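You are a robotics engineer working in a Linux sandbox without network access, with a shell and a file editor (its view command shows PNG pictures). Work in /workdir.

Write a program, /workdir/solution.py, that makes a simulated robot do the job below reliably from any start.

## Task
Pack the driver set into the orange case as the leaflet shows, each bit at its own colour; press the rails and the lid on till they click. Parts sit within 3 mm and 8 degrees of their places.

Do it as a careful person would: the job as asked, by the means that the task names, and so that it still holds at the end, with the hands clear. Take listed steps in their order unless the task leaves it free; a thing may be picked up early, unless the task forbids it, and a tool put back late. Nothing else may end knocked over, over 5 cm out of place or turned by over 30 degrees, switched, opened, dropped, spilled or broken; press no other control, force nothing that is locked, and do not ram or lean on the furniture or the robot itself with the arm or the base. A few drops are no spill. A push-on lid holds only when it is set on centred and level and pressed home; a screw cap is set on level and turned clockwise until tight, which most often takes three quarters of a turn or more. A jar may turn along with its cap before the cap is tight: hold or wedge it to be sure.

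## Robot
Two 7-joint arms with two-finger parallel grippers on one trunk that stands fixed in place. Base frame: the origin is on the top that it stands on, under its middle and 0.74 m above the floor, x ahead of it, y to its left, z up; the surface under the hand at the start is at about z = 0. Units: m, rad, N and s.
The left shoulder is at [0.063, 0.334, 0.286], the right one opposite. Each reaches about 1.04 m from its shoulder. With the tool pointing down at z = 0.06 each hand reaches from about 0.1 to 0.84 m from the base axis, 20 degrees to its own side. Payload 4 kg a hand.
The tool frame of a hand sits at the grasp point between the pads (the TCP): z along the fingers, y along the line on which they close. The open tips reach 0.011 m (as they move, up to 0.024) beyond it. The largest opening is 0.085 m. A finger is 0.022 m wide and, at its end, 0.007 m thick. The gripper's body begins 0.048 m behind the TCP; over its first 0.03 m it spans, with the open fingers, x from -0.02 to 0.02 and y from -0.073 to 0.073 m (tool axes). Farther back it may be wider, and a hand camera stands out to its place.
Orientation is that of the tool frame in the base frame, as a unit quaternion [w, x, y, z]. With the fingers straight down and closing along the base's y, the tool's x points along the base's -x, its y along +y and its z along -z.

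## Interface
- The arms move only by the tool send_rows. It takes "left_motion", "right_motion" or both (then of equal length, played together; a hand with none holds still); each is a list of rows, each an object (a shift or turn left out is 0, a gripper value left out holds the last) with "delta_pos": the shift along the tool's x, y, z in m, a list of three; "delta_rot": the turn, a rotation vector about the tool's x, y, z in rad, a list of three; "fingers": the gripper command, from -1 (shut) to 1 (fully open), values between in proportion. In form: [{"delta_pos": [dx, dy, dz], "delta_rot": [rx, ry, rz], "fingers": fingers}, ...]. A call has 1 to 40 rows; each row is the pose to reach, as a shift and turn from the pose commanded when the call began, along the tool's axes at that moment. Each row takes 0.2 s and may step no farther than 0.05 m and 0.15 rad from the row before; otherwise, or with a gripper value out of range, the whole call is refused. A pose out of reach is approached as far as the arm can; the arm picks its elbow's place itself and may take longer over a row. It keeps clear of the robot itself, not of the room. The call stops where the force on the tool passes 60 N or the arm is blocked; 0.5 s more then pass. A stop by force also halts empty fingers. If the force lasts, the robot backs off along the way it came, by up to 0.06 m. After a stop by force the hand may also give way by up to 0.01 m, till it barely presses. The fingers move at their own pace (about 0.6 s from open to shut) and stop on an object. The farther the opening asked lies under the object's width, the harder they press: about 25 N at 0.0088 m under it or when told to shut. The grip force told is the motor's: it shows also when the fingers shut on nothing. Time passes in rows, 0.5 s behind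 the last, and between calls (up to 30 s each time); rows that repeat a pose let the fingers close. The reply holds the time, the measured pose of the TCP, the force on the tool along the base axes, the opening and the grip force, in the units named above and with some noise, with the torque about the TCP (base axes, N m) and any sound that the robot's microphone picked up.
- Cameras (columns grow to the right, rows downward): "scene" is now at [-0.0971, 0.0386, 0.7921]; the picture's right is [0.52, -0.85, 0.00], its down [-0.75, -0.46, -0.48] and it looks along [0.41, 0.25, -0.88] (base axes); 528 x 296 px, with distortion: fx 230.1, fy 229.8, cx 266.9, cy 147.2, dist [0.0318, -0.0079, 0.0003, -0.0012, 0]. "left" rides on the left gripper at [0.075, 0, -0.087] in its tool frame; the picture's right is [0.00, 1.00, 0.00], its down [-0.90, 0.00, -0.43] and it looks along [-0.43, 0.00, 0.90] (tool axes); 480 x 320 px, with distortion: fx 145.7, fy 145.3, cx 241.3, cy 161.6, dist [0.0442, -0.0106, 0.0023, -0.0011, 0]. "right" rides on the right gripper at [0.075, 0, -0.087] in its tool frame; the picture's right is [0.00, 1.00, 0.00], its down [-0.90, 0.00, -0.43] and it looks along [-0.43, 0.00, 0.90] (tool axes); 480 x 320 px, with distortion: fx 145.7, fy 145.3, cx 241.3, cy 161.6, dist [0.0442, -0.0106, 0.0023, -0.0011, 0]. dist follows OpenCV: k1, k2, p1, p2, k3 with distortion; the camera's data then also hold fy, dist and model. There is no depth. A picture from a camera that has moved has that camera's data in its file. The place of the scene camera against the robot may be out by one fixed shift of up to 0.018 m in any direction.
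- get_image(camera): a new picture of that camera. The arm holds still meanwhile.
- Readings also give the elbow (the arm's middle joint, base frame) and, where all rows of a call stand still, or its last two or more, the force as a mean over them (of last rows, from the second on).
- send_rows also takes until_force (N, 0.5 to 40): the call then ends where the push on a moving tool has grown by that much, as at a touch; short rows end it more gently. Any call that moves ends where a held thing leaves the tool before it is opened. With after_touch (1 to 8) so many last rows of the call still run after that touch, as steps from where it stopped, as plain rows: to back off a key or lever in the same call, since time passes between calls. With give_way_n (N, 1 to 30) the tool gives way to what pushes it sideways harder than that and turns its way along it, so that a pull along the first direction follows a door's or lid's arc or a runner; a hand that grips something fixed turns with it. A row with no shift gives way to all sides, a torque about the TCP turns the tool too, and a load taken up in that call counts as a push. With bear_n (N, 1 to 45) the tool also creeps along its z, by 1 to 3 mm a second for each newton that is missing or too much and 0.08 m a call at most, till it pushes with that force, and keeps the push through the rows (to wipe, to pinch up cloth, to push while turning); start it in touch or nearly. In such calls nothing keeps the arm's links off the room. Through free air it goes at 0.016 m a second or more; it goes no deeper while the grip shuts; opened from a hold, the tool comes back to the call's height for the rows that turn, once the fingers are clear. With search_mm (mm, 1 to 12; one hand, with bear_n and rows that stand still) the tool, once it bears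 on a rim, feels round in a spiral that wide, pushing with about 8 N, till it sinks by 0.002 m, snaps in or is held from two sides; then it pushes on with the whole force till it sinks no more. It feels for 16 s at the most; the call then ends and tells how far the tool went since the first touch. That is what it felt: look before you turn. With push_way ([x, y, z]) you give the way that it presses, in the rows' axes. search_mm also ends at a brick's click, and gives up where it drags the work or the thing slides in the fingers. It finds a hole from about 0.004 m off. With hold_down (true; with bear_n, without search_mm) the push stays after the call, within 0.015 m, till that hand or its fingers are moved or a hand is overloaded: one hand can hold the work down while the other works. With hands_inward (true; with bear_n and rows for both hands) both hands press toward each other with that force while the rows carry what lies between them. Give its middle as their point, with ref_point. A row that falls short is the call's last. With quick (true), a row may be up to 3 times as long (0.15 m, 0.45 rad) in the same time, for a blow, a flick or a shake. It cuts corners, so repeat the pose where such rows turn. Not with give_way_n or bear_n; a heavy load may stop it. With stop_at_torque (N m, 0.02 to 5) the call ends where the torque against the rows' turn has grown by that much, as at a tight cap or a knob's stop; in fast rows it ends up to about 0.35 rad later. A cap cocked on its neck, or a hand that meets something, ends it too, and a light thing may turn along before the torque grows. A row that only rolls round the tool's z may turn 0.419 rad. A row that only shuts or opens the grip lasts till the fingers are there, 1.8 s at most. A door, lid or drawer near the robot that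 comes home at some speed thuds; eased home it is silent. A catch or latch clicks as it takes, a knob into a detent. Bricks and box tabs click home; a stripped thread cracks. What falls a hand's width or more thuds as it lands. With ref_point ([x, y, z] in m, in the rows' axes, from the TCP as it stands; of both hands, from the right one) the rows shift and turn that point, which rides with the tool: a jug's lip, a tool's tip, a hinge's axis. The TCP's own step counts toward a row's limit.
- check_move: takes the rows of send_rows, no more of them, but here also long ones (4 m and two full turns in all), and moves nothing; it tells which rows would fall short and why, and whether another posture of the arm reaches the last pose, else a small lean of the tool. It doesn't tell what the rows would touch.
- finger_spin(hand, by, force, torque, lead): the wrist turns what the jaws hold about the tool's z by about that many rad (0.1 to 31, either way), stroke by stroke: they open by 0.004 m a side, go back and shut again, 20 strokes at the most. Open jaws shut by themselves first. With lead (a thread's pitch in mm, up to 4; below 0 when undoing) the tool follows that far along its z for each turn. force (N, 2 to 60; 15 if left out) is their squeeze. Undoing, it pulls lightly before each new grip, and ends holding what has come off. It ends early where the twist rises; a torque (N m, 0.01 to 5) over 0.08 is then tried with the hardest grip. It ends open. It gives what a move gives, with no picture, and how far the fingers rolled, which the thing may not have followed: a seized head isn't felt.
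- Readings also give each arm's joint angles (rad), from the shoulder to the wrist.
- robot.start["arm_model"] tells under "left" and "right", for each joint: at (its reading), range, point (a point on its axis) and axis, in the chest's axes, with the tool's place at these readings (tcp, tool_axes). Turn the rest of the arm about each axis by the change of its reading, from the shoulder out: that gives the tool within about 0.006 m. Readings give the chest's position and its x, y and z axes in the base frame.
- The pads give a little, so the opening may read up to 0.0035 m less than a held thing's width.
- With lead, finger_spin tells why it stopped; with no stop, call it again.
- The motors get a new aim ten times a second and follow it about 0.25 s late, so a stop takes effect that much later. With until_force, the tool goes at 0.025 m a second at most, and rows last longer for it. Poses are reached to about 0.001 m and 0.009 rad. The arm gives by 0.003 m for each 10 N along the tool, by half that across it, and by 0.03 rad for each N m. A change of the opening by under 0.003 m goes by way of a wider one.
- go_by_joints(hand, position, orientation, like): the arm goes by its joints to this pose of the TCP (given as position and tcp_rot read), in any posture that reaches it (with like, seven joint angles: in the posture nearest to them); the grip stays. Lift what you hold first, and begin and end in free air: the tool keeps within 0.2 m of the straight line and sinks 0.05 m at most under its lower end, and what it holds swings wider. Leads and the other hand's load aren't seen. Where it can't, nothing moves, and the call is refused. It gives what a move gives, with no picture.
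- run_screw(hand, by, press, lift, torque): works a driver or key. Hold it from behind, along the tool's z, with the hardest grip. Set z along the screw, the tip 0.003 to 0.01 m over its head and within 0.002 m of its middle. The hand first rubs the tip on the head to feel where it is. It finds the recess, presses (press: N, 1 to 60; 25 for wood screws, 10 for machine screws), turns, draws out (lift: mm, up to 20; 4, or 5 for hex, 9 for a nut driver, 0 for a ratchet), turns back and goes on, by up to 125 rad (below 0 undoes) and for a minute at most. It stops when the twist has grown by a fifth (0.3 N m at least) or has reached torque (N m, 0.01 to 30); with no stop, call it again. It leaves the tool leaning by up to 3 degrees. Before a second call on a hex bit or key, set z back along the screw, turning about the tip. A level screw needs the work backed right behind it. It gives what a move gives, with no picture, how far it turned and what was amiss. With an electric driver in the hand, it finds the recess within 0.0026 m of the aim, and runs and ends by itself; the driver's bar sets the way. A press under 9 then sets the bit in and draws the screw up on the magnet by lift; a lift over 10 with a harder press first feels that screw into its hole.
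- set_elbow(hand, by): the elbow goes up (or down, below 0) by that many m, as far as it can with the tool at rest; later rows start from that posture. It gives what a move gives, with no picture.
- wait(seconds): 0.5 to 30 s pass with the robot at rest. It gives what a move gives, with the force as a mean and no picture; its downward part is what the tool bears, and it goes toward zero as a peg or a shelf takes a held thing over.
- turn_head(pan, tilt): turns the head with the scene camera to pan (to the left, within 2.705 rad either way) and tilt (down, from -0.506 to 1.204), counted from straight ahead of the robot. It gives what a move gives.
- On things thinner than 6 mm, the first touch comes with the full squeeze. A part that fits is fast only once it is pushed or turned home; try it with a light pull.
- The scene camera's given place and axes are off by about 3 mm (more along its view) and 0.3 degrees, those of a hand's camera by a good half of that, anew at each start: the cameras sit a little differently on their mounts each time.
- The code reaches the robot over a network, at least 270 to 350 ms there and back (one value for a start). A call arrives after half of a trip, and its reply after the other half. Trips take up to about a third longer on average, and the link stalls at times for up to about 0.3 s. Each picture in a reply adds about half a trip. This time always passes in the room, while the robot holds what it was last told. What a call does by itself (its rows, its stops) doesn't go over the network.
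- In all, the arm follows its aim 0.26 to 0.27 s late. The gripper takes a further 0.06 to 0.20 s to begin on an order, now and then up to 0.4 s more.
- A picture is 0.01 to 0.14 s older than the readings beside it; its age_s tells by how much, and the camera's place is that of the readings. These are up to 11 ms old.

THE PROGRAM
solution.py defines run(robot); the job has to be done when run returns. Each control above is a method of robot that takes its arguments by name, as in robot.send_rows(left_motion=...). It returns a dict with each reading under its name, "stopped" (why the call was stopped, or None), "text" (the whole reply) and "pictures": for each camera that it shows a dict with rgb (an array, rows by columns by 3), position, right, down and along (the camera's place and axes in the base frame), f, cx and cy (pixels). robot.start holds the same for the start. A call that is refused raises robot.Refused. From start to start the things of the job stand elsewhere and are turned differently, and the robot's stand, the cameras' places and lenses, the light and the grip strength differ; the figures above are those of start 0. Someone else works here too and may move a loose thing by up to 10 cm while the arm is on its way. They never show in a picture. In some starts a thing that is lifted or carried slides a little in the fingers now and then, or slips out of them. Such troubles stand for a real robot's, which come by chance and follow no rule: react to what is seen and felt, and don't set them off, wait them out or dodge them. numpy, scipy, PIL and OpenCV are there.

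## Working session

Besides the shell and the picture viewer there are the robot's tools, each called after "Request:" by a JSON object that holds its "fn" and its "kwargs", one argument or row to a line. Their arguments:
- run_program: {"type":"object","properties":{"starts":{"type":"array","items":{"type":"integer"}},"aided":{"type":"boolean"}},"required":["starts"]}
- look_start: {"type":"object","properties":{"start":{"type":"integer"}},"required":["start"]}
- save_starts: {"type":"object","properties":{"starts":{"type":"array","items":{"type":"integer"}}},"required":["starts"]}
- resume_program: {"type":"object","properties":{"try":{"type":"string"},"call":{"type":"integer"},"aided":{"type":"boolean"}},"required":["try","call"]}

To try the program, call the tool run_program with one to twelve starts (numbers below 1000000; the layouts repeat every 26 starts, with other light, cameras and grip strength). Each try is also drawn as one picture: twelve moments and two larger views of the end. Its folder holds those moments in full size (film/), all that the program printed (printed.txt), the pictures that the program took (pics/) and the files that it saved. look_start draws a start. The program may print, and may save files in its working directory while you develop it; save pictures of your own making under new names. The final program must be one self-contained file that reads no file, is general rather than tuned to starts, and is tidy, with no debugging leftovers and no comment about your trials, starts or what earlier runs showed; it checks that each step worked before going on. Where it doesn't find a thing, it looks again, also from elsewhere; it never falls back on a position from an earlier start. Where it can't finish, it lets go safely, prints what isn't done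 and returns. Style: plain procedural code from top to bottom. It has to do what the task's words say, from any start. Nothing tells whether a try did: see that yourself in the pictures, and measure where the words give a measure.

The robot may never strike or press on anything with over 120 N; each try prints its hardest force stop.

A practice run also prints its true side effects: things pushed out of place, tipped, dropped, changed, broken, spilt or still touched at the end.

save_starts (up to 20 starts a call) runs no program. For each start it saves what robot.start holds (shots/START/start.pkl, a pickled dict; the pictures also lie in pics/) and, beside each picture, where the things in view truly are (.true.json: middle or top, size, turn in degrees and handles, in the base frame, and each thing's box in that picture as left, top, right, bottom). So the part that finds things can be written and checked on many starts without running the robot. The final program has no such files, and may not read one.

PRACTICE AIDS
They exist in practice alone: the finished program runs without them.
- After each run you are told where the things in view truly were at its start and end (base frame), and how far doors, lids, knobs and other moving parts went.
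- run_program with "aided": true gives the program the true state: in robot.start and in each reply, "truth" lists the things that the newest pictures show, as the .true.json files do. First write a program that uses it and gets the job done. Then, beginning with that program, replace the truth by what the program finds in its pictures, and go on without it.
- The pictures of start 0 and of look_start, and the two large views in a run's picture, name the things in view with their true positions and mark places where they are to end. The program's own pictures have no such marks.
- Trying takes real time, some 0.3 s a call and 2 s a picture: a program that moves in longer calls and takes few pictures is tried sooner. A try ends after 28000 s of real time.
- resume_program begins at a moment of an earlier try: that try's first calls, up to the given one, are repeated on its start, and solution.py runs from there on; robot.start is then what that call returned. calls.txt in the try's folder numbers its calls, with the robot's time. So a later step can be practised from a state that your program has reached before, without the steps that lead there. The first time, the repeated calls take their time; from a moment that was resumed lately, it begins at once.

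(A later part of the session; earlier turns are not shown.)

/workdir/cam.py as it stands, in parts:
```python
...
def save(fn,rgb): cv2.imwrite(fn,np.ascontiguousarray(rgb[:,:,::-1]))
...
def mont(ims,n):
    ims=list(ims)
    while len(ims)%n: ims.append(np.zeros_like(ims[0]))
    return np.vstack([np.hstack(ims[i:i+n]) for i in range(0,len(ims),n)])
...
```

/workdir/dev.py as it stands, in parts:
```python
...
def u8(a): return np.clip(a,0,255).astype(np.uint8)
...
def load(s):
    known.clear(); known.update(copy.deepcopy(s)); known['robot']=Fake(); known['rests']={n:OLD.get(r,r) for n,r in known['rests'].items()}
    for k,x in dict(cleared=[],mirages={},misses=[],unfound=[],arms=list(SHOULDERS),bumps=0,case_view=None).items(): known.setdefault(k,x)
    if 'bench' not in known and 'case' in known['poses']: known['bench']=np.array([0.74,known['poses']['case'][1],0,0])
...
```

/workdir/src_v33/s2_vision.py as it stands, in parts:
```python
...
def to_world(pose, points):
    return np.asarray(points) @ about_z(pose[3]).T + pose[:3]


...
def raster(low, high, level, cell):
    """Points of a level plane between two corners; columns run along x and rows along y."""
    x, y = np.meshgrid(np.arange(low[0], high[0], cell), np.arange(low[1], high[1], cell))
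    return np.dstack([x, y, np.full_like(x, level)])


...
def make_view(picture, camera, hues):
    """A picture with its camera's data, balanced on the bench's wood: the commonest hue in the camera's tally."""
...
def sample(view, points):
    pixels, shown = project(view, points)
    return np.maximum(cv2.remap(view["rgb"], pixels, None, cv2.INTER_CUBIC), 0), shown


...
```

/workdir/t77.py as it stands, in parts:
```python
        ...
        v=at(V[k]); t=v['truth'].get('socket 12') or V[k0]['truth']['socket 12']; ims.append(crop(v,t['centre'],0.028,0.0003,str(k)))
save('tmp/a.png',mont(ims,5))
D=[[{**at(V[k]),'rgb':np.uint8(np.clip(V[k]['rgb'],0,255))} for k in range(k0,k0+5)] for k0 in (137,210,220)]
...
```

Request:
{"fn": "run_program", "kwargs": {
  "starts": [534,535,536,537,538,539,540,541,542,543,544,545]
}}

```text
start 534: the program ran to its end; ended at 1084 s after 453 calls; force stops 0; side effects: none; picture: runs/033_start534/film.png
truly, at the start (base frame, m): orange driver case middle [0.361, 0.236, 0.01], turned -89.0 degrees; red collar bit middle [0.448, -0.048, 0.033], turned -87.0 degrees; orange collar bit middle [0.443, 0.03, 0.033], turned -87.0 degrees; yellow collar bit middle [0.451, -0.1, 0.033], turned -87.0 degrees; green collar bit middle [0.44, 0.082, 0.033], turned -87.0 degrees; blue collar bit middle [0.445, 0.004, 0.033], turned -87.0 degrees; purple collar bit middle [0.45, -0.074, 0.033], turned -87.0 degrees; white collar bit middle [0.442, 0.056, 0.033], turned -87.0 degrees; pink collar bit middle [0.446, -0.022, 0.033], turned -87.0 degrees; eight millimetre socket middle [0.358, -0.011, 0.014], turned 23.0 degrees; ten millimetre socket middle [0.603, -0.115, 0.014], turned -26.0 degrees; twelve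 millimetre socket middle [0.492, 0.379, 0.014], turned -144.0 degrees; fourteen millimetre socket middle [0.301, 0.089, 0.014], turned -54.0 degrees; seventeen millimetre socket middle [0.657, -0.008, 0.014], turned 26.0 degrees; extension bar middle [0.261, -0.026, 0.027], turned -51.0 degrees; ratchet middle [0.322, -0.158, 0.012], turned -124.0 degrees
truly, at the end (base frame, m): orange driver case middle [0.362, 0.236, 0.01], turned -89.0 degrees; red collar bit middle [0.414, 0.314, 0.045], turned -88.0 degrees; orange collar bit middle [0.415, 0.294, 0.045], turned -88.0 degrees; yellow collar bit middle [0.414, 0.273, 0.045], turned -88.0 degrees; green collar bit middle [0.415, 0.253, 0.045], turned -85.0 degrees; blue collar bit middle [0.415, 0.234, 0.045], turned -88.0 degrees; purple collar bit middle [0.416, 0.202, 0.045], turned -88.0 degrees; white collar bit middle [0.417, 0.182, 0.045], turned -88.0 degrees; pink collar bit middle [0.417, 0.162, 0.045], turned -89.0 degrees; twelve millimetre socket middle [0.377, 0.259, 0.024], turned -168.0 degrees; fourteen millimetre socket middle [0.377, 0.229, 0.024], turned -3.0 degrees; seventeen millimetre socket middle [0.378, 0.196, 0.024], turned 48.0 degrees; extension bar middle [0.379, 0.163, 0.037], turned -5.0 degrees; ratchet middle [0.343, 0.236, 0.026], turned -89.0 degrees; teal bit driver middle [0.31, 0.237, 0.025], turned -89.0 degrees; long bit rail middle [0.415, 0.273, 0.021], turned -89.0 degrees
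The set is packed and the lid is on.

start 535: the program ran to its end; ended at 1033 s after 428 calls; force stops 0; side effects: none; picture: runs/033_start535/film.png
truly, at the start (base frame, m): orange driver case middle [0.319, 0.232, 0.01], turned -81.0 degrees; red collar bit middle [0.388, -0.109, 0.033], turned -87.0 degrees; orange collar bit middle [0.384, -0.031, 0.033], turned -87.0 degrees; yellow collar bit middle [0.391, -0.161, 0.033], turned -87.0 degrees; green collar bit middle [0.382, 0.021, 0.033], turned -87.0 degrees; blue collar bit middle [0.386, -0.057, 0.033], turned -87.0 degrees; purple collar bit middle [0.39, -0.135, 0.033], turned -87.0 degrees; white collar bit middle [0.383, -0.005, 0.033], turned -87.0 degrees; pink collar bit middle [0.387, -0.083, 0.033], turned -87.0 degrees; eight millimetre socket middle [0.23, -0.087, 0.014], turned 14.0 degrees; ten millimetre socket middle [0.183, -0.017, 0.014], turned -38.0 degrees; twelve millimetre socket middle [0.554, -0.113, 0.014], turned -31.0 degrees; fourteen millimetre socket middle [0.371, -0.237, 0.014], turned -79.0 degrees; seventeen millimetre socket middle [0.1, 0.186, 0.014], turned 88.0 degrees; ratchet middle [0.324, -0.029, 0.012], turned -89.0 degrees; teal bit driver middle [0.241, 0.033, 0.011], turned -82.0 degrees
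truly, at the end (base frame, m): orange driver case middle [0.319, 0.232, 0.01], turned -81.0 degrees; red collar bit middle [0.36, 0.315, 0.045], turned -82.0 degrees; orange collar bit middle [0.363, 0.296, 0.045], turned -81.0 degrees; yellow collar bit middle [0.366, 0.276, 0.045], turned -81.0 degrees; green collar bit middle [0.369, 0.256, 0.045], turned -82.0 degrees; blue collar bit middle [0.372, 0.237, 0.045], turned -82.0 degrees; purple collar bit middle [0.377, 0.205, 0.045], turned -37.0 degrees; white collar bit middle [0.38, 0.185, 0.045], turned -52.0 degrees; pink collar bit middle [0.383, 0.166, 0.045], turned -51.0 degrees; eight millimetre socket middle [0.323, 0.309, 0.024], turned -18.0 degrees; ten millimetre socket middle [0.327, 0.284, 0.024], turned -85.0 degrees; twelve millimetre socket middle [0.331, 0.256, 0.024], turned 43.0 degrees; fourteen millimetre socket middle [0.336, 0.226, 0.024], turned -74.0 degrees; seventeen millimetre socket middle [0.341, 0.194, 0.024], turned -5.0 degrees; ratchet middle [0.3, 0.229, 0.026], turned -81.0 degrees; teal bit driver middle [0.267, 0.226, 0.025], turned -81.0 degrees
The set is packed and the lid is on.

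start 536: the program ran to its end; ended at 1355 s after 541 calls; force stops 0; side effects: none; picture: runs/033_start536/film.png
truly, at the start (base frame, m): orange driver case middle [0.359, 0.262, 0.01], turned -100.0 degrees; red collar bit middle [0.455, -0.032, 0.033], turned -98.0 degrees; orange collar bit middle [0.466, 0.045, 0.033], turned -98.0 degrees; yellow collar bit middle [0.447, -0.084, 0.033], turned -98.0 degrees; green collar bit middle [0.474, 0.096, 0.033], turned -98.0 degrees; blue collar bit middle [0.462, 0.019, 0.033], turned -98.0 degrees; purple collar bit middle [0.451, -0.058, 0.033], turned -98.0 degrees; white collar bit middle [0.47, 0.07, 0.033], turned -98.0 degrees; pink collar bit middle [0.459, -0.007, 0.033], turned -98.0 degrees; eight millimetre socket middle [0.302, 0.069, 0.014], turned -14.0 degrees; ten millimetre socket middle [0.41, -0.156, 0.014], turned 24.0 degrees; twelve millimetre socket middle [0.186, -0.005, 0.014], turned -18.0 degrees; fourteen millimetre socket middle [0.213, 0.145, 0.014], turned 177.0 degrees; seventeen millimetre socket middle [0.213, 0.203, 0.014], turned -24.0 degrees; extension bar middle [0.355, 0.001, 0.027], turned -96.0 degrees; ratchet middle [0.162, 0.393, 0.012], turned -175.0 degrees
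truly, at the end (base frame, m): orange driver case middle [0.359, 0.261, 0.01], turned -100.0 degrees; red collar bit middle [0.425, 0.327, 0.045], turned -98.0 degrees; orange collar bit middle [0.422, 0.307, 0.045], turned -97.0 degrees; yellow collar bit middle [0.418, 0.288, 0.045], turned -99.0 degrees; green collar bit middle [0.415, 0.267, 0.045], turned -97.0 degrees; blue collar bit middle [0.412, 0.248, 0.045], turned -99.0 degrees; purple collar bit middle [0.406, 0.217, 0.045], turned -69.0 degrees; white collar bit middle [0.402, 0.197, 0.045], turned -99.0 degrees; pink collar bit middle [0.398, 0.177, 0.045], turned -69.0 degrees; twelve millimetre socket middle [0.379, 0.281, 0.024], turned 50.0 degrees; fourteen millimetre socket middle [0.373, 0.251, 0.024], turned 152.0 degrees; seventeen millimetre socket middle [0.368, 0.219, 0.024], turned -45.0 degrees; extension bar middle [0.362, 0.186, 0.037], turned -91.0 degrees; ratchet middle [0.34, 0.265, 0.026], turned -100.0 degrees; teal bit driver middle [0.309, 0.272, 0.025], turned -100.0 degrees; long bit rail middle [0.419, 0.287, 0.021], turned -100.0 degrees
The set is packed and the lid is on.

start 537: the program ran to its end; ended at 1069 s after 469 calls; force stops 0; side effects: none; picture: runs/033_start537/film.png
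truly, at the start (base frame, m): orange driver case middle [0.348, 0.143, 0.01], turned -84.0 degrees; red collar bit middle [0.451, -0.15, 0.033], turned -87.0 degrees; orange collar bit middle [0.447, -0.072, 0.033], turned -87.0 degrees; yellow collar bit middle [0.453, -0.202, 0.033], turned -87.0 degrees; green collar bit middle [0.445, -0.02, 0.033], turned -87.0 degrees; blue collar bit middle [0.448, -0.098, 0.033], turned -87.0 degrees; purple collar bit middle [0.452, -0.176, 0.033], turned -87.0 degrees; white collar bit middle [0.446, -0.046, 0.033], turned -87.0 degrees; pink collar bit middle [0.45, -0.124, 0.033], turned -87.0 degrees; eight millimetre socket middle [0.611, -0.225, 0.014], turned 27.0 degrees; ten millimetre socket middle [0.238, 0.055, 0.014], turned 74.0 degrees; twelve millimetre socket middle [0.295, -0.301, 0.014], turned 64.0 degrees; fourteen millimetre socket middle [0.135, -0.079, 0.014], turned 108.0 degrees; seventeen millimetre socket middle [0.494, 0.052, 0.014], turned 110.0 degrees; extension bar middle [0.236, -0.12, 0.027], turned -70.0 degrees; ratchet middle [0.166, 0.177, 0.012], turned 107.0 degrees
truly, at the end (base frame, m): orange driver case middle [0.348, 0.143, 0.01], turned -84.0 degrees; red collar bit middle [0.394, 0.224, 0.045], turned -85.0 degrees; orange collar bit middle [0.397, 0.204, 0.045], turned -85.0 degrees; yellow collar bit middle [0.398, 0.184, 0.045], turned -85.0 degrees; green collar bit middle [0.4, 0.164, 0.045], turned -86.0 degrees; blue collar bit middle [0.402, 0.144, 0.045], turned -86.0 degrees; purple collar bit middle [0.405, 0.112, 0.045], turned -85.0 degrees; white collar bit middle [0.407, 0.093, 0.045], turned -86.0 degrees; pink collar bit middle [0.409, 0.073, 0.045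], turned -85.0 degrees; twelve millimetre socket middle [0.362, 0.166, 0.024], turned 160.0 degrees; fourteen millimetre socket middle [0.365, 0.136, 0.024], turned 179.0 degrees; seventeen millimetre socket middle [0.368, 0.104, 0.024], turned 115.0 degrees; extension bar middle [0.372, 0.071, 0.037], turned -5.0 degrees; ratchet middle [0.329, 0.141, 0.026], turned -84.0 degrees; teal bit driver middle [0.296, 0.14, 0.025], turned -84.0 degrees; long bit rail middle [0.398, 0.184, 0.021], turned -85.0 degrees
The set is packed and the lid is on.

start 538: the program ran to its end; ended at 1145 s after 496 calls; force stops 0; side effects: none; picture: runs/033_start538/film.png
truly, at the start (base frame, m): orange driver case middle [0.383, 0.147, 0.01], turned -91.0 degrees; red collar bit middle [0.447, -0.172, 0.033], turned -104.0 degrees; orange collar bit middle [0.466, -0.097, 0.033], turned -104.0 degrees; yellow collar bit middle [0.434, -0.223, 0.033], turned -104.0 degrees; green collar bit middle [0.479, -0.046, 0.033], turned -104.0 degrees; blue collar bit middle [0.46, -0.122, 0.033], turned -104.0 degrees; purple collar bit middle [0.441, -0.197, 0.033], turned -104.0 degrees; white collar bit middle [0.472, -0.071, 0.033], turned -104.0 degrees; pink collar bit middle [0.453, -0.147, 0.033], turned -104.0 degrees; eight millimetre socket middle [0.187, -0.102, 0.014], turned 168.0 degrees; ten millimetre socket middle [0.281, -0.176, 0.014], turned -2.0 degrees; twelve millimetre socket middle [0.36, -0.071, 0.014], turned 55.0 degrees; fourteen millimetre socket middle [0.603, -0.141, 0.014], turned 171.0 degrees; seventeen millimetre socket middle [0.255, 0.259, 0.014], turned 28.0 degrees; extension bar middle [0.36, -0.217, 0.027],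 turned -125.0 degrees; ratchet middle [0.314, -0.046, 0.012], turned -88.0 degrees
truly, at the end (base frame, m): orange driver case middle [0.383, 0.147, 0.01], turned -91.0 degrees; red collar bit middle [0.439, 0.222, 0.045], turned -91.0 degrees; orange collar bit middle [0.439, 0.202, 0.045], turned -91.0 degrees; yellow collar bit middle [0.438, 0.182, 0.045], turned -91.0 degrees; green collar bit middle [0.437, 0.162, 0.045], turned -91.0 degrees; blue collar bit middle [0.437, 0.142, 0.045], turned -91.0 degrees; purple collar bit middle [0.437, 0.11, 0.045], turned -61.0 degrees; white collar bit middle [0.436, 0.09, 0.045], turned -91.0 degrees; pink collar bit middle [0.436, 0.07, 0.045], turned -61.0 degrees; twelve millimetre socket middle [0.399, 0.168, 0.024], turned 57.0 degrees; fourteen millimetre socket middle [0.399, 0.139, 0.024], turned 148.0 degrees; seventeen millimetre socket middle [0.399, 0.105, 0.024], turned 28.0 degrees; extension bar middle [0.398, 0.073, 0.037], turned -81.0 degrees; ratchet middle [0.364, 0.147, 0.026], turned -91.0 degrees; teal bit driver middle [0.332, 0.149, 0.025], turned -91.0 degrees; long bit rail middle [0.438, 0.182, 0.021], turned -91.0 degrees
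The set is packed and the lid is on.

start 539: the program ran to its end; ended at 1100 s after 470 calls; force stops 0; side effects: none; picture: runs/033_start539/film.png
truly, at the start (base frame, m): orange driver case middle [0.365, 0.15, 0.01], turned -90.0 degrees; red collar bit middle [0.459, -0.169, 0.033], turned -82.0 degrees; orange collar bit middle [0.448, -0.092, 0.033], turned -82.0 degrees; yellow collar bit middle [0.467, -0.221, 0.033], turned -82.0 degrees; green collar bit middle [0.441, -0.041, 0.033], turned -82.0 degrees; blue collar bit middle [0.452, -0.118, 0.033], turned -82.0 degrees; purple collar bit middle [0.463, -0.195, 0.033], turned -82.0 degrees; white collar bit middle [0.445, -0.066, 0.033], turned -82.0 degrees; pink collar bit middle [0.456, -0.144, 0.033], turned -82.0 degrees; eight millimetre socket middle [0.405, 0.022, 0.014], turned -52.0 degrees; ten millimetre socket middle [0.567, -0.211, 0.014], turned -130.0 degrees; twelve millimetre socket middle [0.486, 0.217, 0.014], turned 52.0 degrees; fourteen millimetre socket middle [0.26, 0.048, 0.014], turned -17.0 degrees; seventeen millimetre socket middle [0.17, 0.185, 0.014], turned 171.0 degrees; extension bar middle [0.392, -0.189, 0.027], turned -113.0 degrees; ratchet middle [0.295, -0.073, 0.012], turned -88.0 degrees
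truly, at the end (base frame, m): orange driver case middle [0.365, 0.15, 0.01], turned -90.0 degrees; red collar bit middle [0.418, 0.226, 0.045], turned -90.0 degrees; orange collar bit middle [0.418, 0.206, 0.045], turned -89.0 degrees; yellow collar bit middle [0.418, 0.186, 0.045], turned -89.0 degrees; green collar bit middle [0.419, 0.167, 0.045], turned -67.0 degrees; blue collar bit middle [0.418, 0.146, 0.045], turned -89.0 degrees; purple collar bit middle [0.418, 0.114, 0.045], turned -23.0 degrees; white collar bit middle [0.418, 0.094, 0.045], turned -89.0 degrees; pink collar bit middle [0.418, 0.074, 0.045], turned -58.0 degrees; twelve millimetre socket middle [0.38, 0.172, 0.024], turned 81.0 degrees; fourteen millimetre socket middle [0.381, 0.142, 0.024], turned -105.0 degrees; seventeen millimetre socket middle [0.38, 0.109, 0.024], turned -170.0 degrees; extension bar middle [0.381, 0.077, 0.037], turned -83.0 degrees; ratchet middle [0.346, 0.15, 0.026], turned -89.0 degrees; teal bit driver middle [0.313, 0.152, 0.025], turned -90.0 degrees; long bit rail middle [0.419, 0.186, 0.021], turned -90.0 degrees
The set is packed and the lid is on.

start 540: the program ran to its end; ended at 1024 s after 454 calls; force stops 0; side effects: none; picture: runs/033_start540/film.png
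truly, at the start (base frame, m): orange driver case middle [0.348, 0.157, 0.01], turned -85.0 degrees; red collar bit middle [0.421, -0.111, 0.033], turned -81.0 degrees; orange collar bit middle [0.41, -0.034, 0.033], turned -81.0 degrees; yellow collar bit middle [0.429, -0.163, 0.033], turned -81.0 degrees; green collar bit middle [0.402, 0.017, 0.033], turned -81.0 degrees; blue collar bit middle [0.413, -0.06, 0.033], turned -81.0 degrees; purple collar bit middle [0.425, -0.137, 0.033], turned -81.0 degrees; white collar bit middle [0.406, -0.008, 0.033], turned -81.0 degrees; pink collar bit middle [0.417, -0.086, 0.033], turned -81.0 degrees; eight millimetre socket middle [0.401, -0.279, 0.014], turned 178.0 degrees; ten millimetre socket middle [0.477, 0.003, 0.014], turned 179.0 degrees; twelve millimetre socket middle [0.472, 0.141, 0.014], turned -162.0 degrees; fourteen millimetre socket middle [0.229, -0.055, 0.014], turned 58.0 degrees; seventeen millimetre socket middle [0.329, -0.27, 0.014], turned -161.0 degrees; extension bar middle [0.346, -0.065, 0.027], turned -104.0 degrees; ratchet middle [0.286, -0.034, 0.012], turned -97.0 degrees
truly, at the end (base frame, m): orange driver case middle [0.348, 0.157, 0.01], turned -85.0 degrees; red collar bit middle [0.395, 0.238, 0.045], turned -85.0 degrees; orange collar bit middle [0.396, 0.218, 0.045], turned -86.0 degrees; yellow collar bit middle [0.399, 0.198, 0.045], turned -86.0 degrees; green collar bit middle [0.4, 0.179, 0.045], turned -85.0 degrees; blue collar bit middle [0.402, 0.159, 0.045], turned -85.0 degrees; purple collar bit middle [0.406, 0.126, 0.045], turned -85.0 degrees; white collar bit middle [0.407, 0.106, 0.045], turned -87.0 degrees; pink collar bit middle [0.409, 0.086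, 0.045], turned -85.0 degrees; twelve millimetre socket middle [0.363, 0.18, 0.024], turned -158.0 degrees; fourteen millimetre socket middle [0.364, 0.151, 0.024], turned 30.0 degrees; seventeen millimetre socket middle [0.368, 0.117, 0.024], turned -162.0 degrees; extension bar middle [0.371, 0.085, 0.037], turned -69.0 degrees; ratchet middle [0.329, 0.156, 0.026], turned -85.0 degrees; teal bit driver middle [0.297, 0.155, 0.025], turned -85.0 degrees; long bit rail middle [0.399, 0.198, 0.021], turned -85.0 degrees
The set is packed and the lid is on.

start 541: the program ran to its end; ended at 1309 s after 542 calls; force stops 0; side effects: none; picture: runs/033_start541/film.png
truly, at the start (base frame, m): orange driver case middle [0.675, 0.631, 0.01], turned 146.0 degrees; red collar bit middle [0.595, 0.276, 0.033], turned -135.0 degrees; orange collar bit middle [0.65, 0.331, 0.033], turned -135.0 degrees; yellow collar bit middle [0.558, 0.24, 0.033], turned -135.0 degrees; blue collar bit middle [0.632, 0.313, 0.033], turned -135.0 degrees; purple collar bit middle [0.576, 0.258, 0.033], turned -135.0 degrees; white collar bit middle [0.668, 0.35, 0.033], turned -135.0 degrees; pink collar bit middle [0.613, 0.295, 0.033], turned -135.0 degrees; eight millimetre socket middle [0.476, 0.367, 0.014], turned -128.0 degrees; ten millimetre socket middle [0.343, 0.286, 0.014], turned -12.0 degrees; twelve millimetre socket middle [0.394, 0.388, 0.014], turned -97.0 degrees; fourteen millimetre socket middle [0.434, 0.329, 0.014], turned 162.0 degrees; seventeen millimetre socket middle [0.837, 0.498, 0.014], turned 3.0 degrees; extension bar middle [0.426, 0.433, 0.027], turned -158.0 degrees; ratchet middle [0.595, 0.465, 0.012], turned 84.0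 degrees; teal bit driver middle [0.526, 0.585, 0.011], turned 121.0 degrees
truly, at the end (base frame, m): orange driver case middle [0.675, 0.631, 0.01], turned 146.0 degrees; red collar bit middle [0.707, 0.544, 0.045], turned -33.0 degrees; orange collar bit middle [0.691, 0.555, 0.045], turned -34.0 degrees; yellow collar bit middle [0.674, 0.567, 0.045], turned -33.0 degrees; green collar bit middle [0.658, 0.577, 0.045], turned -33.0 degrees; blue collar bit middle [0.642, 0.589, 0.045], turned -33.0 degrees; purple collar bit middle [0.614, 0.607, 0.045], turned -78.0 degrees; white collar bit middle [0.599, 0.618, 0.045], turned -111.0 degrees; pink collar bit middle [0.582, 0.629, 0.045], turned -78.0 degrees; eight millimetre socket middle [0.729, 0.575, 0.024], turned -145.0 degrees; ten millimetre socket middle [0.708, 0.589, 0.024], turned 2.0 degrees; twelve millimetre socket middle [0.684, 0.605, 0.024], turned -58.0 degrees; fourteen millimetre socket middle [0.66, 0.622, 0.024], turned 166.0 degrees; seventeen millimetre socket middle [0.631, 0.641, 0.024], turned -8.0 degrees; extension bar middle [0.604, 0.659, 0.037], turned -87.0 degrees; ratchet middle [0.686, 0.647, 0.026], turned 147.0 degrees
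The set is packed and the lid is on.

start 542: the program ran to its end; ended at 1068 s after 473 calls; force stops 0; side effects: none; picture: runs/033_start542/film.png
truly, at the start (base frame, m): orange driver case middle [0.357, 0.209, 0.01], turned -96.0 degrees; red collar bit middle [0.468, -0.115, 0.033], turned -77.0 degrees; orange collar bit middle [0.45, -0.039, 0.033], turned -77.0 degrees; yellow collar bit middle [0.479, -0.166, 0.033], turned -77.0 degrees; green collar bit middle [0.439, 0.012, 0.033], turned -77.0 degrees; blue collar bit middle [0.456, -0.064, 0.033], turned -77.0 degrees; purple collar bit middle [0.473, -0.14, 0.033], turned -77.0 degrees; white collar bit middle [0.445, -0.013, 0.033], turned -77.0 degrees; pink collar bit middle [0.462, -0.089, 0.033], turned -77.0 degrees; eight millimetre socket middle [0.202, 0.056, 0.014], turned -130.0 degrees; ten millimetre socket middle [0.238, -0.111, 0.014], turned 2.0 degrees; twelve millimetre socket middle [0.194, -0.036, 0.014], turned 48.0 degrees; fourteen millimetre socket middle [0.438, -0.236, 0.014], turned 7.0 degrees; seventeen millimetre socket middle [0.313, -0.009, 0.014], turned -26.0 degrees; extension bar middle [0.314, -0.082, 0.027], turned -74.0 degrees; ratchet middle [0.385, -0.195, 0.012], turned -89.0 degrees
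truly, at the end (base frame, m): orange driver case middle [0.357, 0.209, 0.01], turned -96.0 degrees; red collar bit middle [0.419, 0.279, 0.045], turned -97.0 degrees; orange collar bit middle [0.417, 0.259, 0.045], turned -97.0 degrees; yellow collar bit middle [0.414, 0.24, 0.045], turned -97.0 degrees; green collar bit middle [0.413, 0.219, 0.045], turned -97.0 degrees; blue collar bit middle [0.41, 0.2, 0.045], turned -97.0 degrees; purple collar bit middle [0.406, 0.167, 0.045], turned -52.0 degrees; white collar bit middle [0.404, 0.148, 0.045], turned -82.0 degrees; pink collar bit middle [0.402, 0.127, 0.045], turned -82.0 degrees; twelve millimetre socket middle [0.376, 0.229, 0.024], turned 27.0 degrees; fourteen millimetre socket middle [0.371, 0.2, 0.024], turned 26.0 degrees; seventeen millimetre socket middle [0.368, 0.167, 0.024], turned -36.0 degrees; extension bar middle [0.364, 0.134, 0.037], turned -110.0 degrees; ratchet middle [0.339, 0.212, 0.026], turned -96.0 degrees; teal bit driver middle [0.305, 0.217, 0.025], turned -96.0 degrees; long bit rail middle [0.415, 0.239, 0.021], turned -96.0 degrees
The set is packed and the lid is on.

start 543: the program ran to its end; ended at 1020 s after 428 calls; force stops 0; side effects: none; picture: runs/033_start543/film.png
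truly, at the start (base frame, m): orange driver case middle [0.756, 0.523, 0.01], turned -135.0 degrees; red collar bit middle [0.605, 0.226, 0.033], turned -133.0 degrees; yellow collar bit middle [0.569, 0.188, 0.033], turned -133.0 degrees; blue collar bit middle [0.64, 0.264, 0.033], turned -133.0 degrees; purple collar bit middle [0.587, 0.207, 0.033], turned -133.0 degrees; pink collar bit middle [0.623, 0.245, 0.033], turned -133.0 degrees; eight millimetre socket middle [0.393, 0.367, 0.014], turned -78.0 degrees; ten millimetre socket middle [0.519, 0.577, 0.014], turned 76.0 degrees; twelve millimetre socket middle [0.754, 0.351, 0.014], turned -147.0 degrees; fourteen millimetre socket middle [0.394, 0.208, 0.014], turned 174.0 degrees; seventeen millimetre socket middle [0.552, 0.281, 0.014], turned 96.0 degrees; extension bar middle [0.437, 0.401, 0.027], turned -165.0 degrees; ratchet middle [0.617, 0.584, 0.012], turned -160.0 degrees; teal bit driver middle [0.56, 0.402, 0.011], turned -150.0 degrees; long bit rail middle [0.673, 0.744, 0.011], turned -141.0 degrees; short bit rail middle [0.527, 0.506, 0.011], turned -159.0 degrees
truly, at the end (base frame, m): orange driver case middle [0.756, 0.523, 0.01], turned -135.0 degrees; red collar bit middle [0.848, 0.538, 0.045], turned -137.0 degrees; orange collar bit middle [0.833, 0.525, 0.045], turned -135.0 degrees; yellow collar bit middle [0.819, 0.51, 0.045], turned -135.0 degrees; green collar bit middle [0.805, 0.496, 0.045], turned 44.0 degrees; blue collar bit middle [0.791, 0.483, 0.045], turned -136.0 degrees; purple collar bit middle [0.768, 0.459, 0.045], turned -136.0 degrees; white collar bit middle [0.754, 0.446, 0.045], turned -150.0 degrees; pink collar bit middle [0.74, 0.432, 0.045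], turned -150.0 degrees; twelve millimetre socket middle [0.783, 0.527, 0.024], turned -135.0 degrees; fourteen millimetre socket middle [0.762, 0.507, 0.024], turned 140.0 degrees; seventeen millimetre socket middle [0.738, 0.484, 0.024], turned 45.0 degrees; extension bar middle [0.714, 0.46, 0.037], turned 166.0 degrees; ratchet middle [0.742, 0.537, 0.026], turned -135.0 degrees; teal bit driver middle [0.72, 0.561, 0.025], turned -135.0 degrees; long bit rail middle [0.819, 0.51, 0.021], turned -135.0 degrees
The set is packed and the lid is on.

start 544: the program ran to its end; ended at 1081 s after 478 calls; force stops 0; side effects: none; picture: runs/033_start544/film.png
truly, at the start (base frame, m): orange driver case middle [0.348, 0.279, 0.01], turned -90.0 degrees; red collar bit middle [0.417, -0.046, 0.033], turned -99.0 degrees; orange collar bit middle [0.429, 0.031, 0.033], turned -99.0 degrees; yellow collar bit middle [0.409, -0.097, 0.033], turned -99.0 degrees; green collar bit middle [0.437, 0.083, 0.033], turned -99.0 degrees; blue collar bit middle [0.425, 0.006, 0.033], turned -99.0 degrees; purple collar bit middle [0.413, -0.071, 0.033], turned -99.0 degrees; white collar bit middle [0.433, 0.057, 0.033], turned -99.0 degrees; pink collar bit middle [0.421, -0.02, 0.033], turned -99.0 degrees; eight millimetre socket middle [0.265, -0.156, 0.014], turned -88.0 degrees; ten millimetre socket middle [0.358, 0.05, 0.014], turned -135.0 degrees; twelve millimetre socket middle [0.261, 0.05, 0.014], turned 102.0 degrees; fourteen millimetre socket middle [0.386, -0.171, 0.014], turned -145.0 degrees; seventeen millimetre socket middle [0.456, 0.137, 0.014], turned -137.0 degrees; extension bar middle [0.264, 0.008, 0.027], turned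 -110.0 degrees; ratchet middle [0.201, 0.31, 0.012], turned 68.0 degrees
truly, at the end (base frame, m): orange driver case middle [0.348, 0.279, 0.01], turned -90.0 degrees; red collar bit middle [0.402, 0.356, 0.045], turned -90.0 degrees; orange collar bit middle [0.402, 0.336, 0.045], turned -90.0 degrees; yellow collar bit middle [0.401, 0.315, 0.045], turned -90.0 degrees; green collar bit middle [0.402, 0.295, 0.045], turned -90.0 degrees; blue collar bit middle [0.402, 0.276, 0.045], turned -90.0 degrees; purple collar bit middle [0.402, 0.243, 0.045], turned -61.0 degrees; white collar bit middle [0.402, 0.224, 0.045], turned -60.0 degrees; pink collar bit middle [0.402, 0.204, 0.045], turned -60.0 degrees; eight millimetre socket middle [0.364, 0.355, 0.024], turned -8.0 degrees; ten millimetre socket middle [0.365, 0.329, 0.024], turned -94.0 degrees; twelve millimetre socket middle [0.364, 0.301, 0.024], turned 120.0 degrees; fourteen millimetre socket middle [0.365, 0.272, 0.024], turned -115.0 degrees; seventeen millimetre socket middle [0.364, 0.238, 0.024], turned -149.0 degrees; extension bar middle [0.364, 0.205, 0.037], turned -51.0 degrees; ratchet middle [0.329, 0.279, 0.026], turned -90.0 degrees
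The set is packed and the lid is on.

start 545: the program ran to its end; ended at 1261 s after 509 calls; force stops 0; side effects: none; picture: runs/033_start545/film.png
truly, at the start (base frame, m): orange driver case middle [0.405, 0.162, 0.01], turned -82.0 degrees; red collar bit middle [0.461, -0.109, 0.033], turned -90.0 degrees; orange collar bit middle [0.461, -0.031, 0.033], turned -90.0 degrees; yellow collar bit middle [0.461, -0.161, 0.033], turned -90.0 degrees; green collar bit middle [0.461, 0.021, 0.033], turned -90.0 degrees; blue collar bit middle [0.461, -0.057, 0.033], turned -90.0 degrees; purple collar bit middle [0.461, -0.135, 0.033], turned -90.0 degrees; white collar bit middle [0.461, -0.005, 0.033], turned -90.0 degrees; pink collar bit middle [0.461, -0.083, 0.033], turned -90.0 degrees; eight millimetre socket middle [0.181, -0.044, 0.014], turned 63.0 degrees; ten millimetre socket middle [0.165, 0.081, 0.014], turned -168.0 degrees; twelve millimetre socket middle [0.312, -0.146, 0.014], turned -83.0 degrees; fourteen millimetre socket middle [0.233, 0.078, 0.014], turned -160.0 degrees; seventeen millimetre socket middle [0.23, -0.226, 0.014], turned -38.0 degrees; extension bar middle [0.404, -0.086, 0.027], turned -106.0 degrees; ratchet middle [0.438, -0.263, 0.012], turned -10.0 degrees
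truly, at the end (base frame, m): orange driver case middle [0.405, 0.162, 0.01], turned -82.0 degrees; red collar bit middle [0.449, 0.245, 0.045], turned -82.0 degrees; orange collar bit middle [0.451, 0.225, 0.045], turned -82.0 degrees; yellow collar bit middle [0.453, 0.205, 0.045], turned -82.0 degrees; green collar bit middle [0.456, 0.186, 0.045], turned -83.0 degrees; blue collar bit middle [0.459, 0.165, 0.045], turned -82.0 degrees; purple collar bit middle [0.463, 0.134, 0.045], turned -37.0 degrees; white collar bit middle [0.466, 0.114, 0.045], turned -67.0 degrees; pink collar bit middle [0.469, 0.094, 0.045], turned -52.0 degrees; eight millimetre socket middle [0.41, 0.239, 0.024], turned 15.0 degrees; ten millimetre socket middle [0.414, 0.214, 0.024], turned 163.0 degrees; twelve millimetre socket middle [0.418, 0.186, 0.024], turned -106.0 degrees; fourteen millimetre socket middle [0.422, 0.157, 0.024], turned 175.0 degrees; seventeen millimetre socket middle [0.427, 0.124, 0.024], turned -23.0 degrees; extension bar middle [0.431, 0.091, 0.037], turned -38.0 degrees; ratchet middle [0.386, 0.159, 0.026], turned -82.0 degrees
The set is packed and the lid is on.
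```

```bash
cd /workdir; ls runs/033_start534 runs/033_start534/film; for d in runs/033*; do echo "$(basename $d): $(cat $d/printed.txt | tr '\n' '|')"; done; head -c 600 runs/033_start534/calls.txt; tail -5 runs/033_start534/calls.txt | cut -c1-200
```

```text
runs/033_start534:
calls.txt
film
film.png
pics
printed.txt
solution.py

runs/033_start534/film:
00_0s.png
01_34s.png
02_59s.png
03_96s.png
04_169s.png
05_257s.png
06_363s.png
07_453s.png
08_629s.png
09_870s.png
10_973s.png
11_1084s.png
033_start534: The set is packed and the lid is on.|
033_start535: The set is packed and the lid is on.|
033_start536: The set is packed and the lid is on.|
033_start537: The set is packed and the lid is on.|
033_start538: The set is packed and the lid is on.|
033_start539: The set is packed and the lid is on.|
033_start540: The set is packed and the lid is on.|
033_start541: The set is packed and the lid is on.|
033_start542: The set is packed and the lid is on.|
033_start543: The set is packed and the lid is on.|
033_start544: The set is packed and the lid is on.|
033_start545: The set is packed and the lid is on.|
1 0.2 s get_image
2 3.3 s send_rows
3 4.8 s send_rows
4 13.0 s go_by_joints
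5 17.4 s go_by_joints
6 21.8 s go_by_joints
7 23.4 s turn_head
8 23.8 s get_image
9 25.7 s turn_head
10 26.0 s get_image
11 34.2 s go_by_joints
12 34.5 s get_image
13 36.3 s go_by_joints
14 38.1 s go_by_joints
15 38.5 s get_image
16 40.3 s go_by_joints
17 44.9 s go_by_joints
18 45.2 s get_image
19 47.6 s go_by_joints
20 47.9 s get_image
21 50.7 s go_by_joints
22 51.1 s get_image
23 53.3 s go_by_joints
24 53.6 s get_image
25 56.4 s go_by_joints
26 56.8 s get_image
27 59.1 s go_by_joints
28 59.5 s get_image
29 62.1 s go_449 1072.7 s send_rows
450 1074.5 s send_rows
451 1077.6 s send_rows
452 1081.0 s go_by_joints
453 1084.2 s go_by_joints
```

View /workdir/runs/033_start536/film.png

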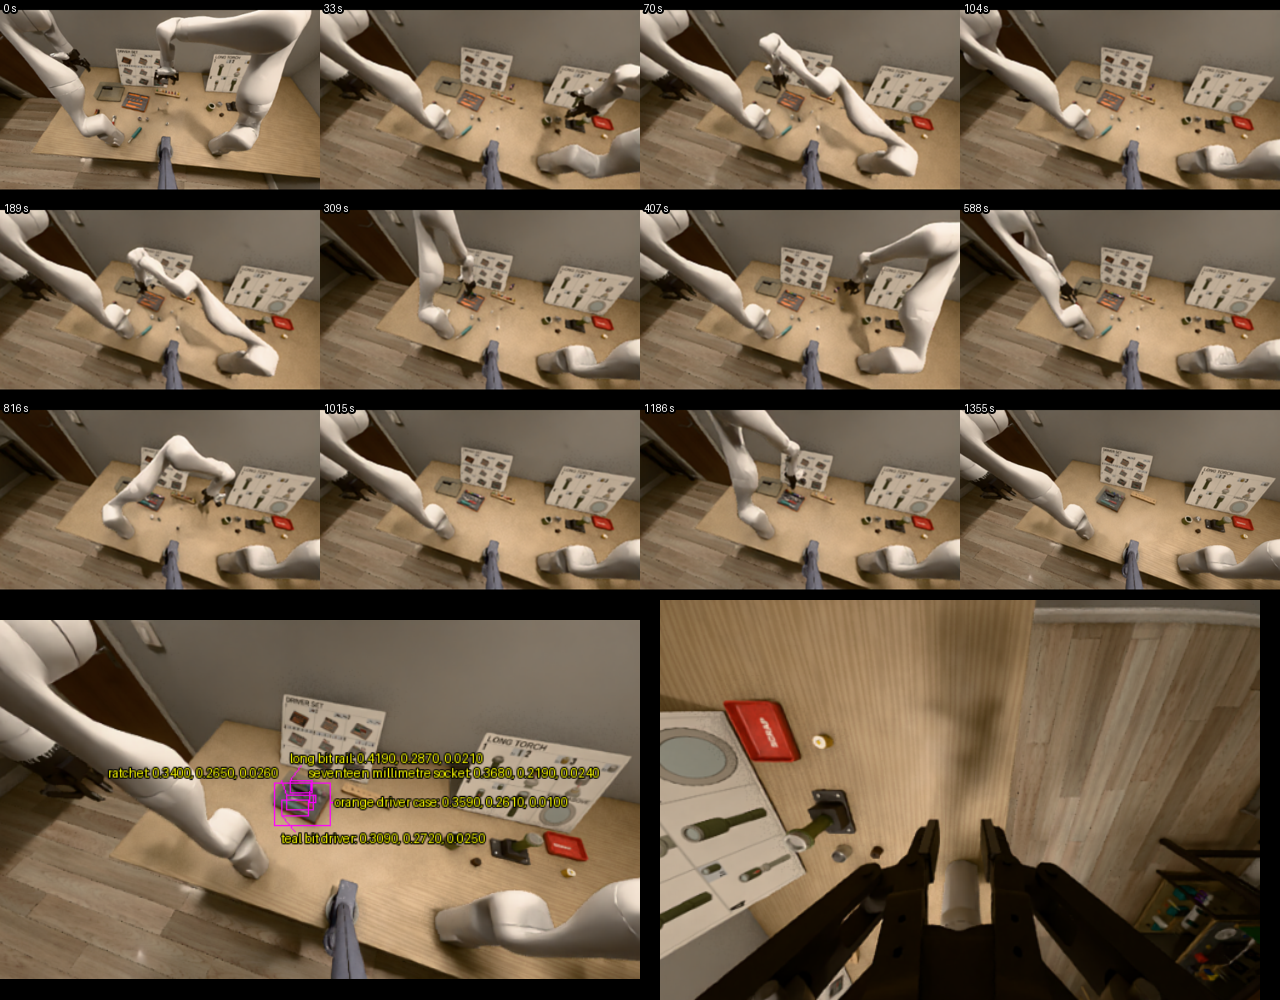

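```bash
cd /workdir && export OMP_NUM_THREADS=1 && ls runs/033_start534/pics | tail -6; cat $(ls runs/033_start534/pics/*.json | tail -1) | head -c 500; python -c "
from PIL import Image; print(Image.open('runs/033_start534/film/11_1084s.png').size)"
```

```text
485_left.json
485_left.png
488_left.json
488_left.png
494_left.json
494_left.png
{"position": [0.3624, 0.1612, 0.2959], "right": [-0.9997, -0.0221, -0.0018], "down": [-0.0208, 0.9047, 0.4256], "along": [-0.0078, 0.4254, -0.9049], "f": 145.7, "cx": 241.3, "cy": 161.6, "fy": 145.3, "dist": [0.0442, -0.0106, 0.0023, -0.0011, 0], "model": "radial", "age_s": 0.017}(640, 400)
```

```bash
cd /workdir && export OMP_NUM_THREADS=1 && cat > endview.py <<'E'
from dev import *
import json
from PIL import Image
# endview.py run start:x,y,yaw ... : the packed case before the lid, and the end of the film
ims=[]
for a in sys.argv[2:]:
    s,c=a.split(':'); x,y,w=map(float,c.split(',')); case=np.array([x,y,0,np.radians(w)]); d=f'runs/{sys.argv[1]}_start{s}'
    best=None
    for f in sorted(glob.glob(d+'/pics/*.json'),key=lambda f:int(f.split('/')[-1].split('_')[0]))[:-1][::-1]:
        p={k:np.array(v) if isinstance(v,list) else v for k,v in json.load(open(f)).items()}
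        if np.hypot(*(p['position']-case[:3])[:2])<0.1:
            p['rgb']=np.array(Image.open(f[:-4]+'png').convert('RGB')); v=make_view(p,'left',np.zeros((50,50))); v['rgb']=np.float32(p['rgb']); break
    a=u8(sample(v,to_world(case,raster((-0.11,-0.085),(0.1099,0.0949),0.03,0.001)))[0])[::-1].copy(); cv2.putText(a,s,(2,12),0,0.4,(255,255,255))
    e=np.array(Image.open(sorted(glob.glob(d+'/film/11_*'))[0]).convert('RGB')); b=np.array(Image.open(sorted(glob.glob(d+'/film/00_*'))[0]).convert('RGB'))
    ims.append(a)
save('tmp/a.png',mont(ims,4))
E
python endview.py 033 534:.362,.236,-89 535:.319,.232,-81 536:.359,.261,-100 537:.348,.143,-84 538:.383,.147,-91 539:.365,.15,-90 540:.348,.157,-85 541:.675,.631,146 542:.357,.209,-96 543:.756,.523,-135 544:.348,.279,-90 545:.405,.162,-82
cat > endfilm.py <<'E'
from dev import *
from PIL import Image
ims=[]
for d in sorted(glob.glob(f'runs/{sys.argv[1]}_*')):
    a=cv2.resize(np.array(Image.open(glob.glob(d+'/film/11_*')[0]).convert('RGB'))[130:260,215:425],None,fx=1.5,fy=1.5,interpolation=cv2.INTER_CUBIC); cv2.putText(a,d.split('start')[1],(2,12),0,0.4,(255,255,255)); ims.append(a)
save('tmp/b.png',mont(ims,4))
E
python endfilm.py 033
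```

```text
(no output)
```

View /workdir/tmp/a.png

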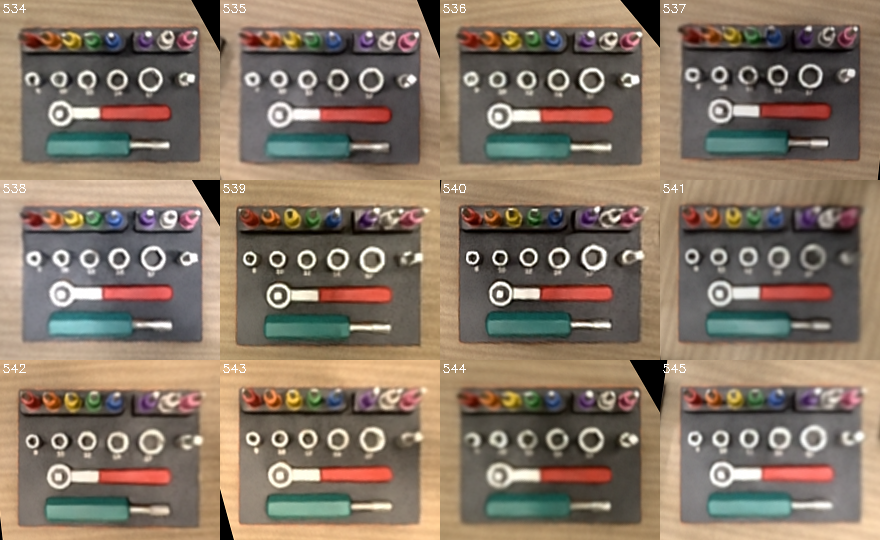

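View /workdir/tmp/b.png

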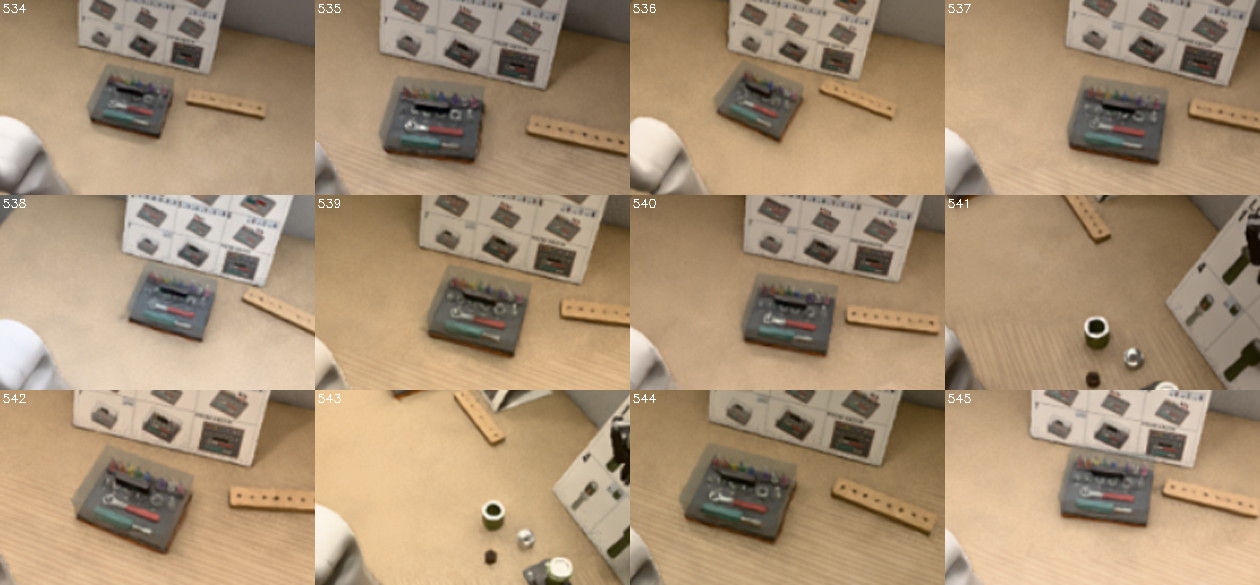

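```bash
cd /workdir && python - <<'E'
from dev import *
from PIL import Image
save('tmp/b.png',mont([cv2.resize(np.array(Image.open(glob.glob(f'runs/033_start{s}/film/11_*')[0]).convert('RGB'))[50:170,170:350],None,fx=2,fy=2,interpolation=cv2.INTER_CUBIC) for s in (541,543)],2))
E
```

```text
(no output)
```

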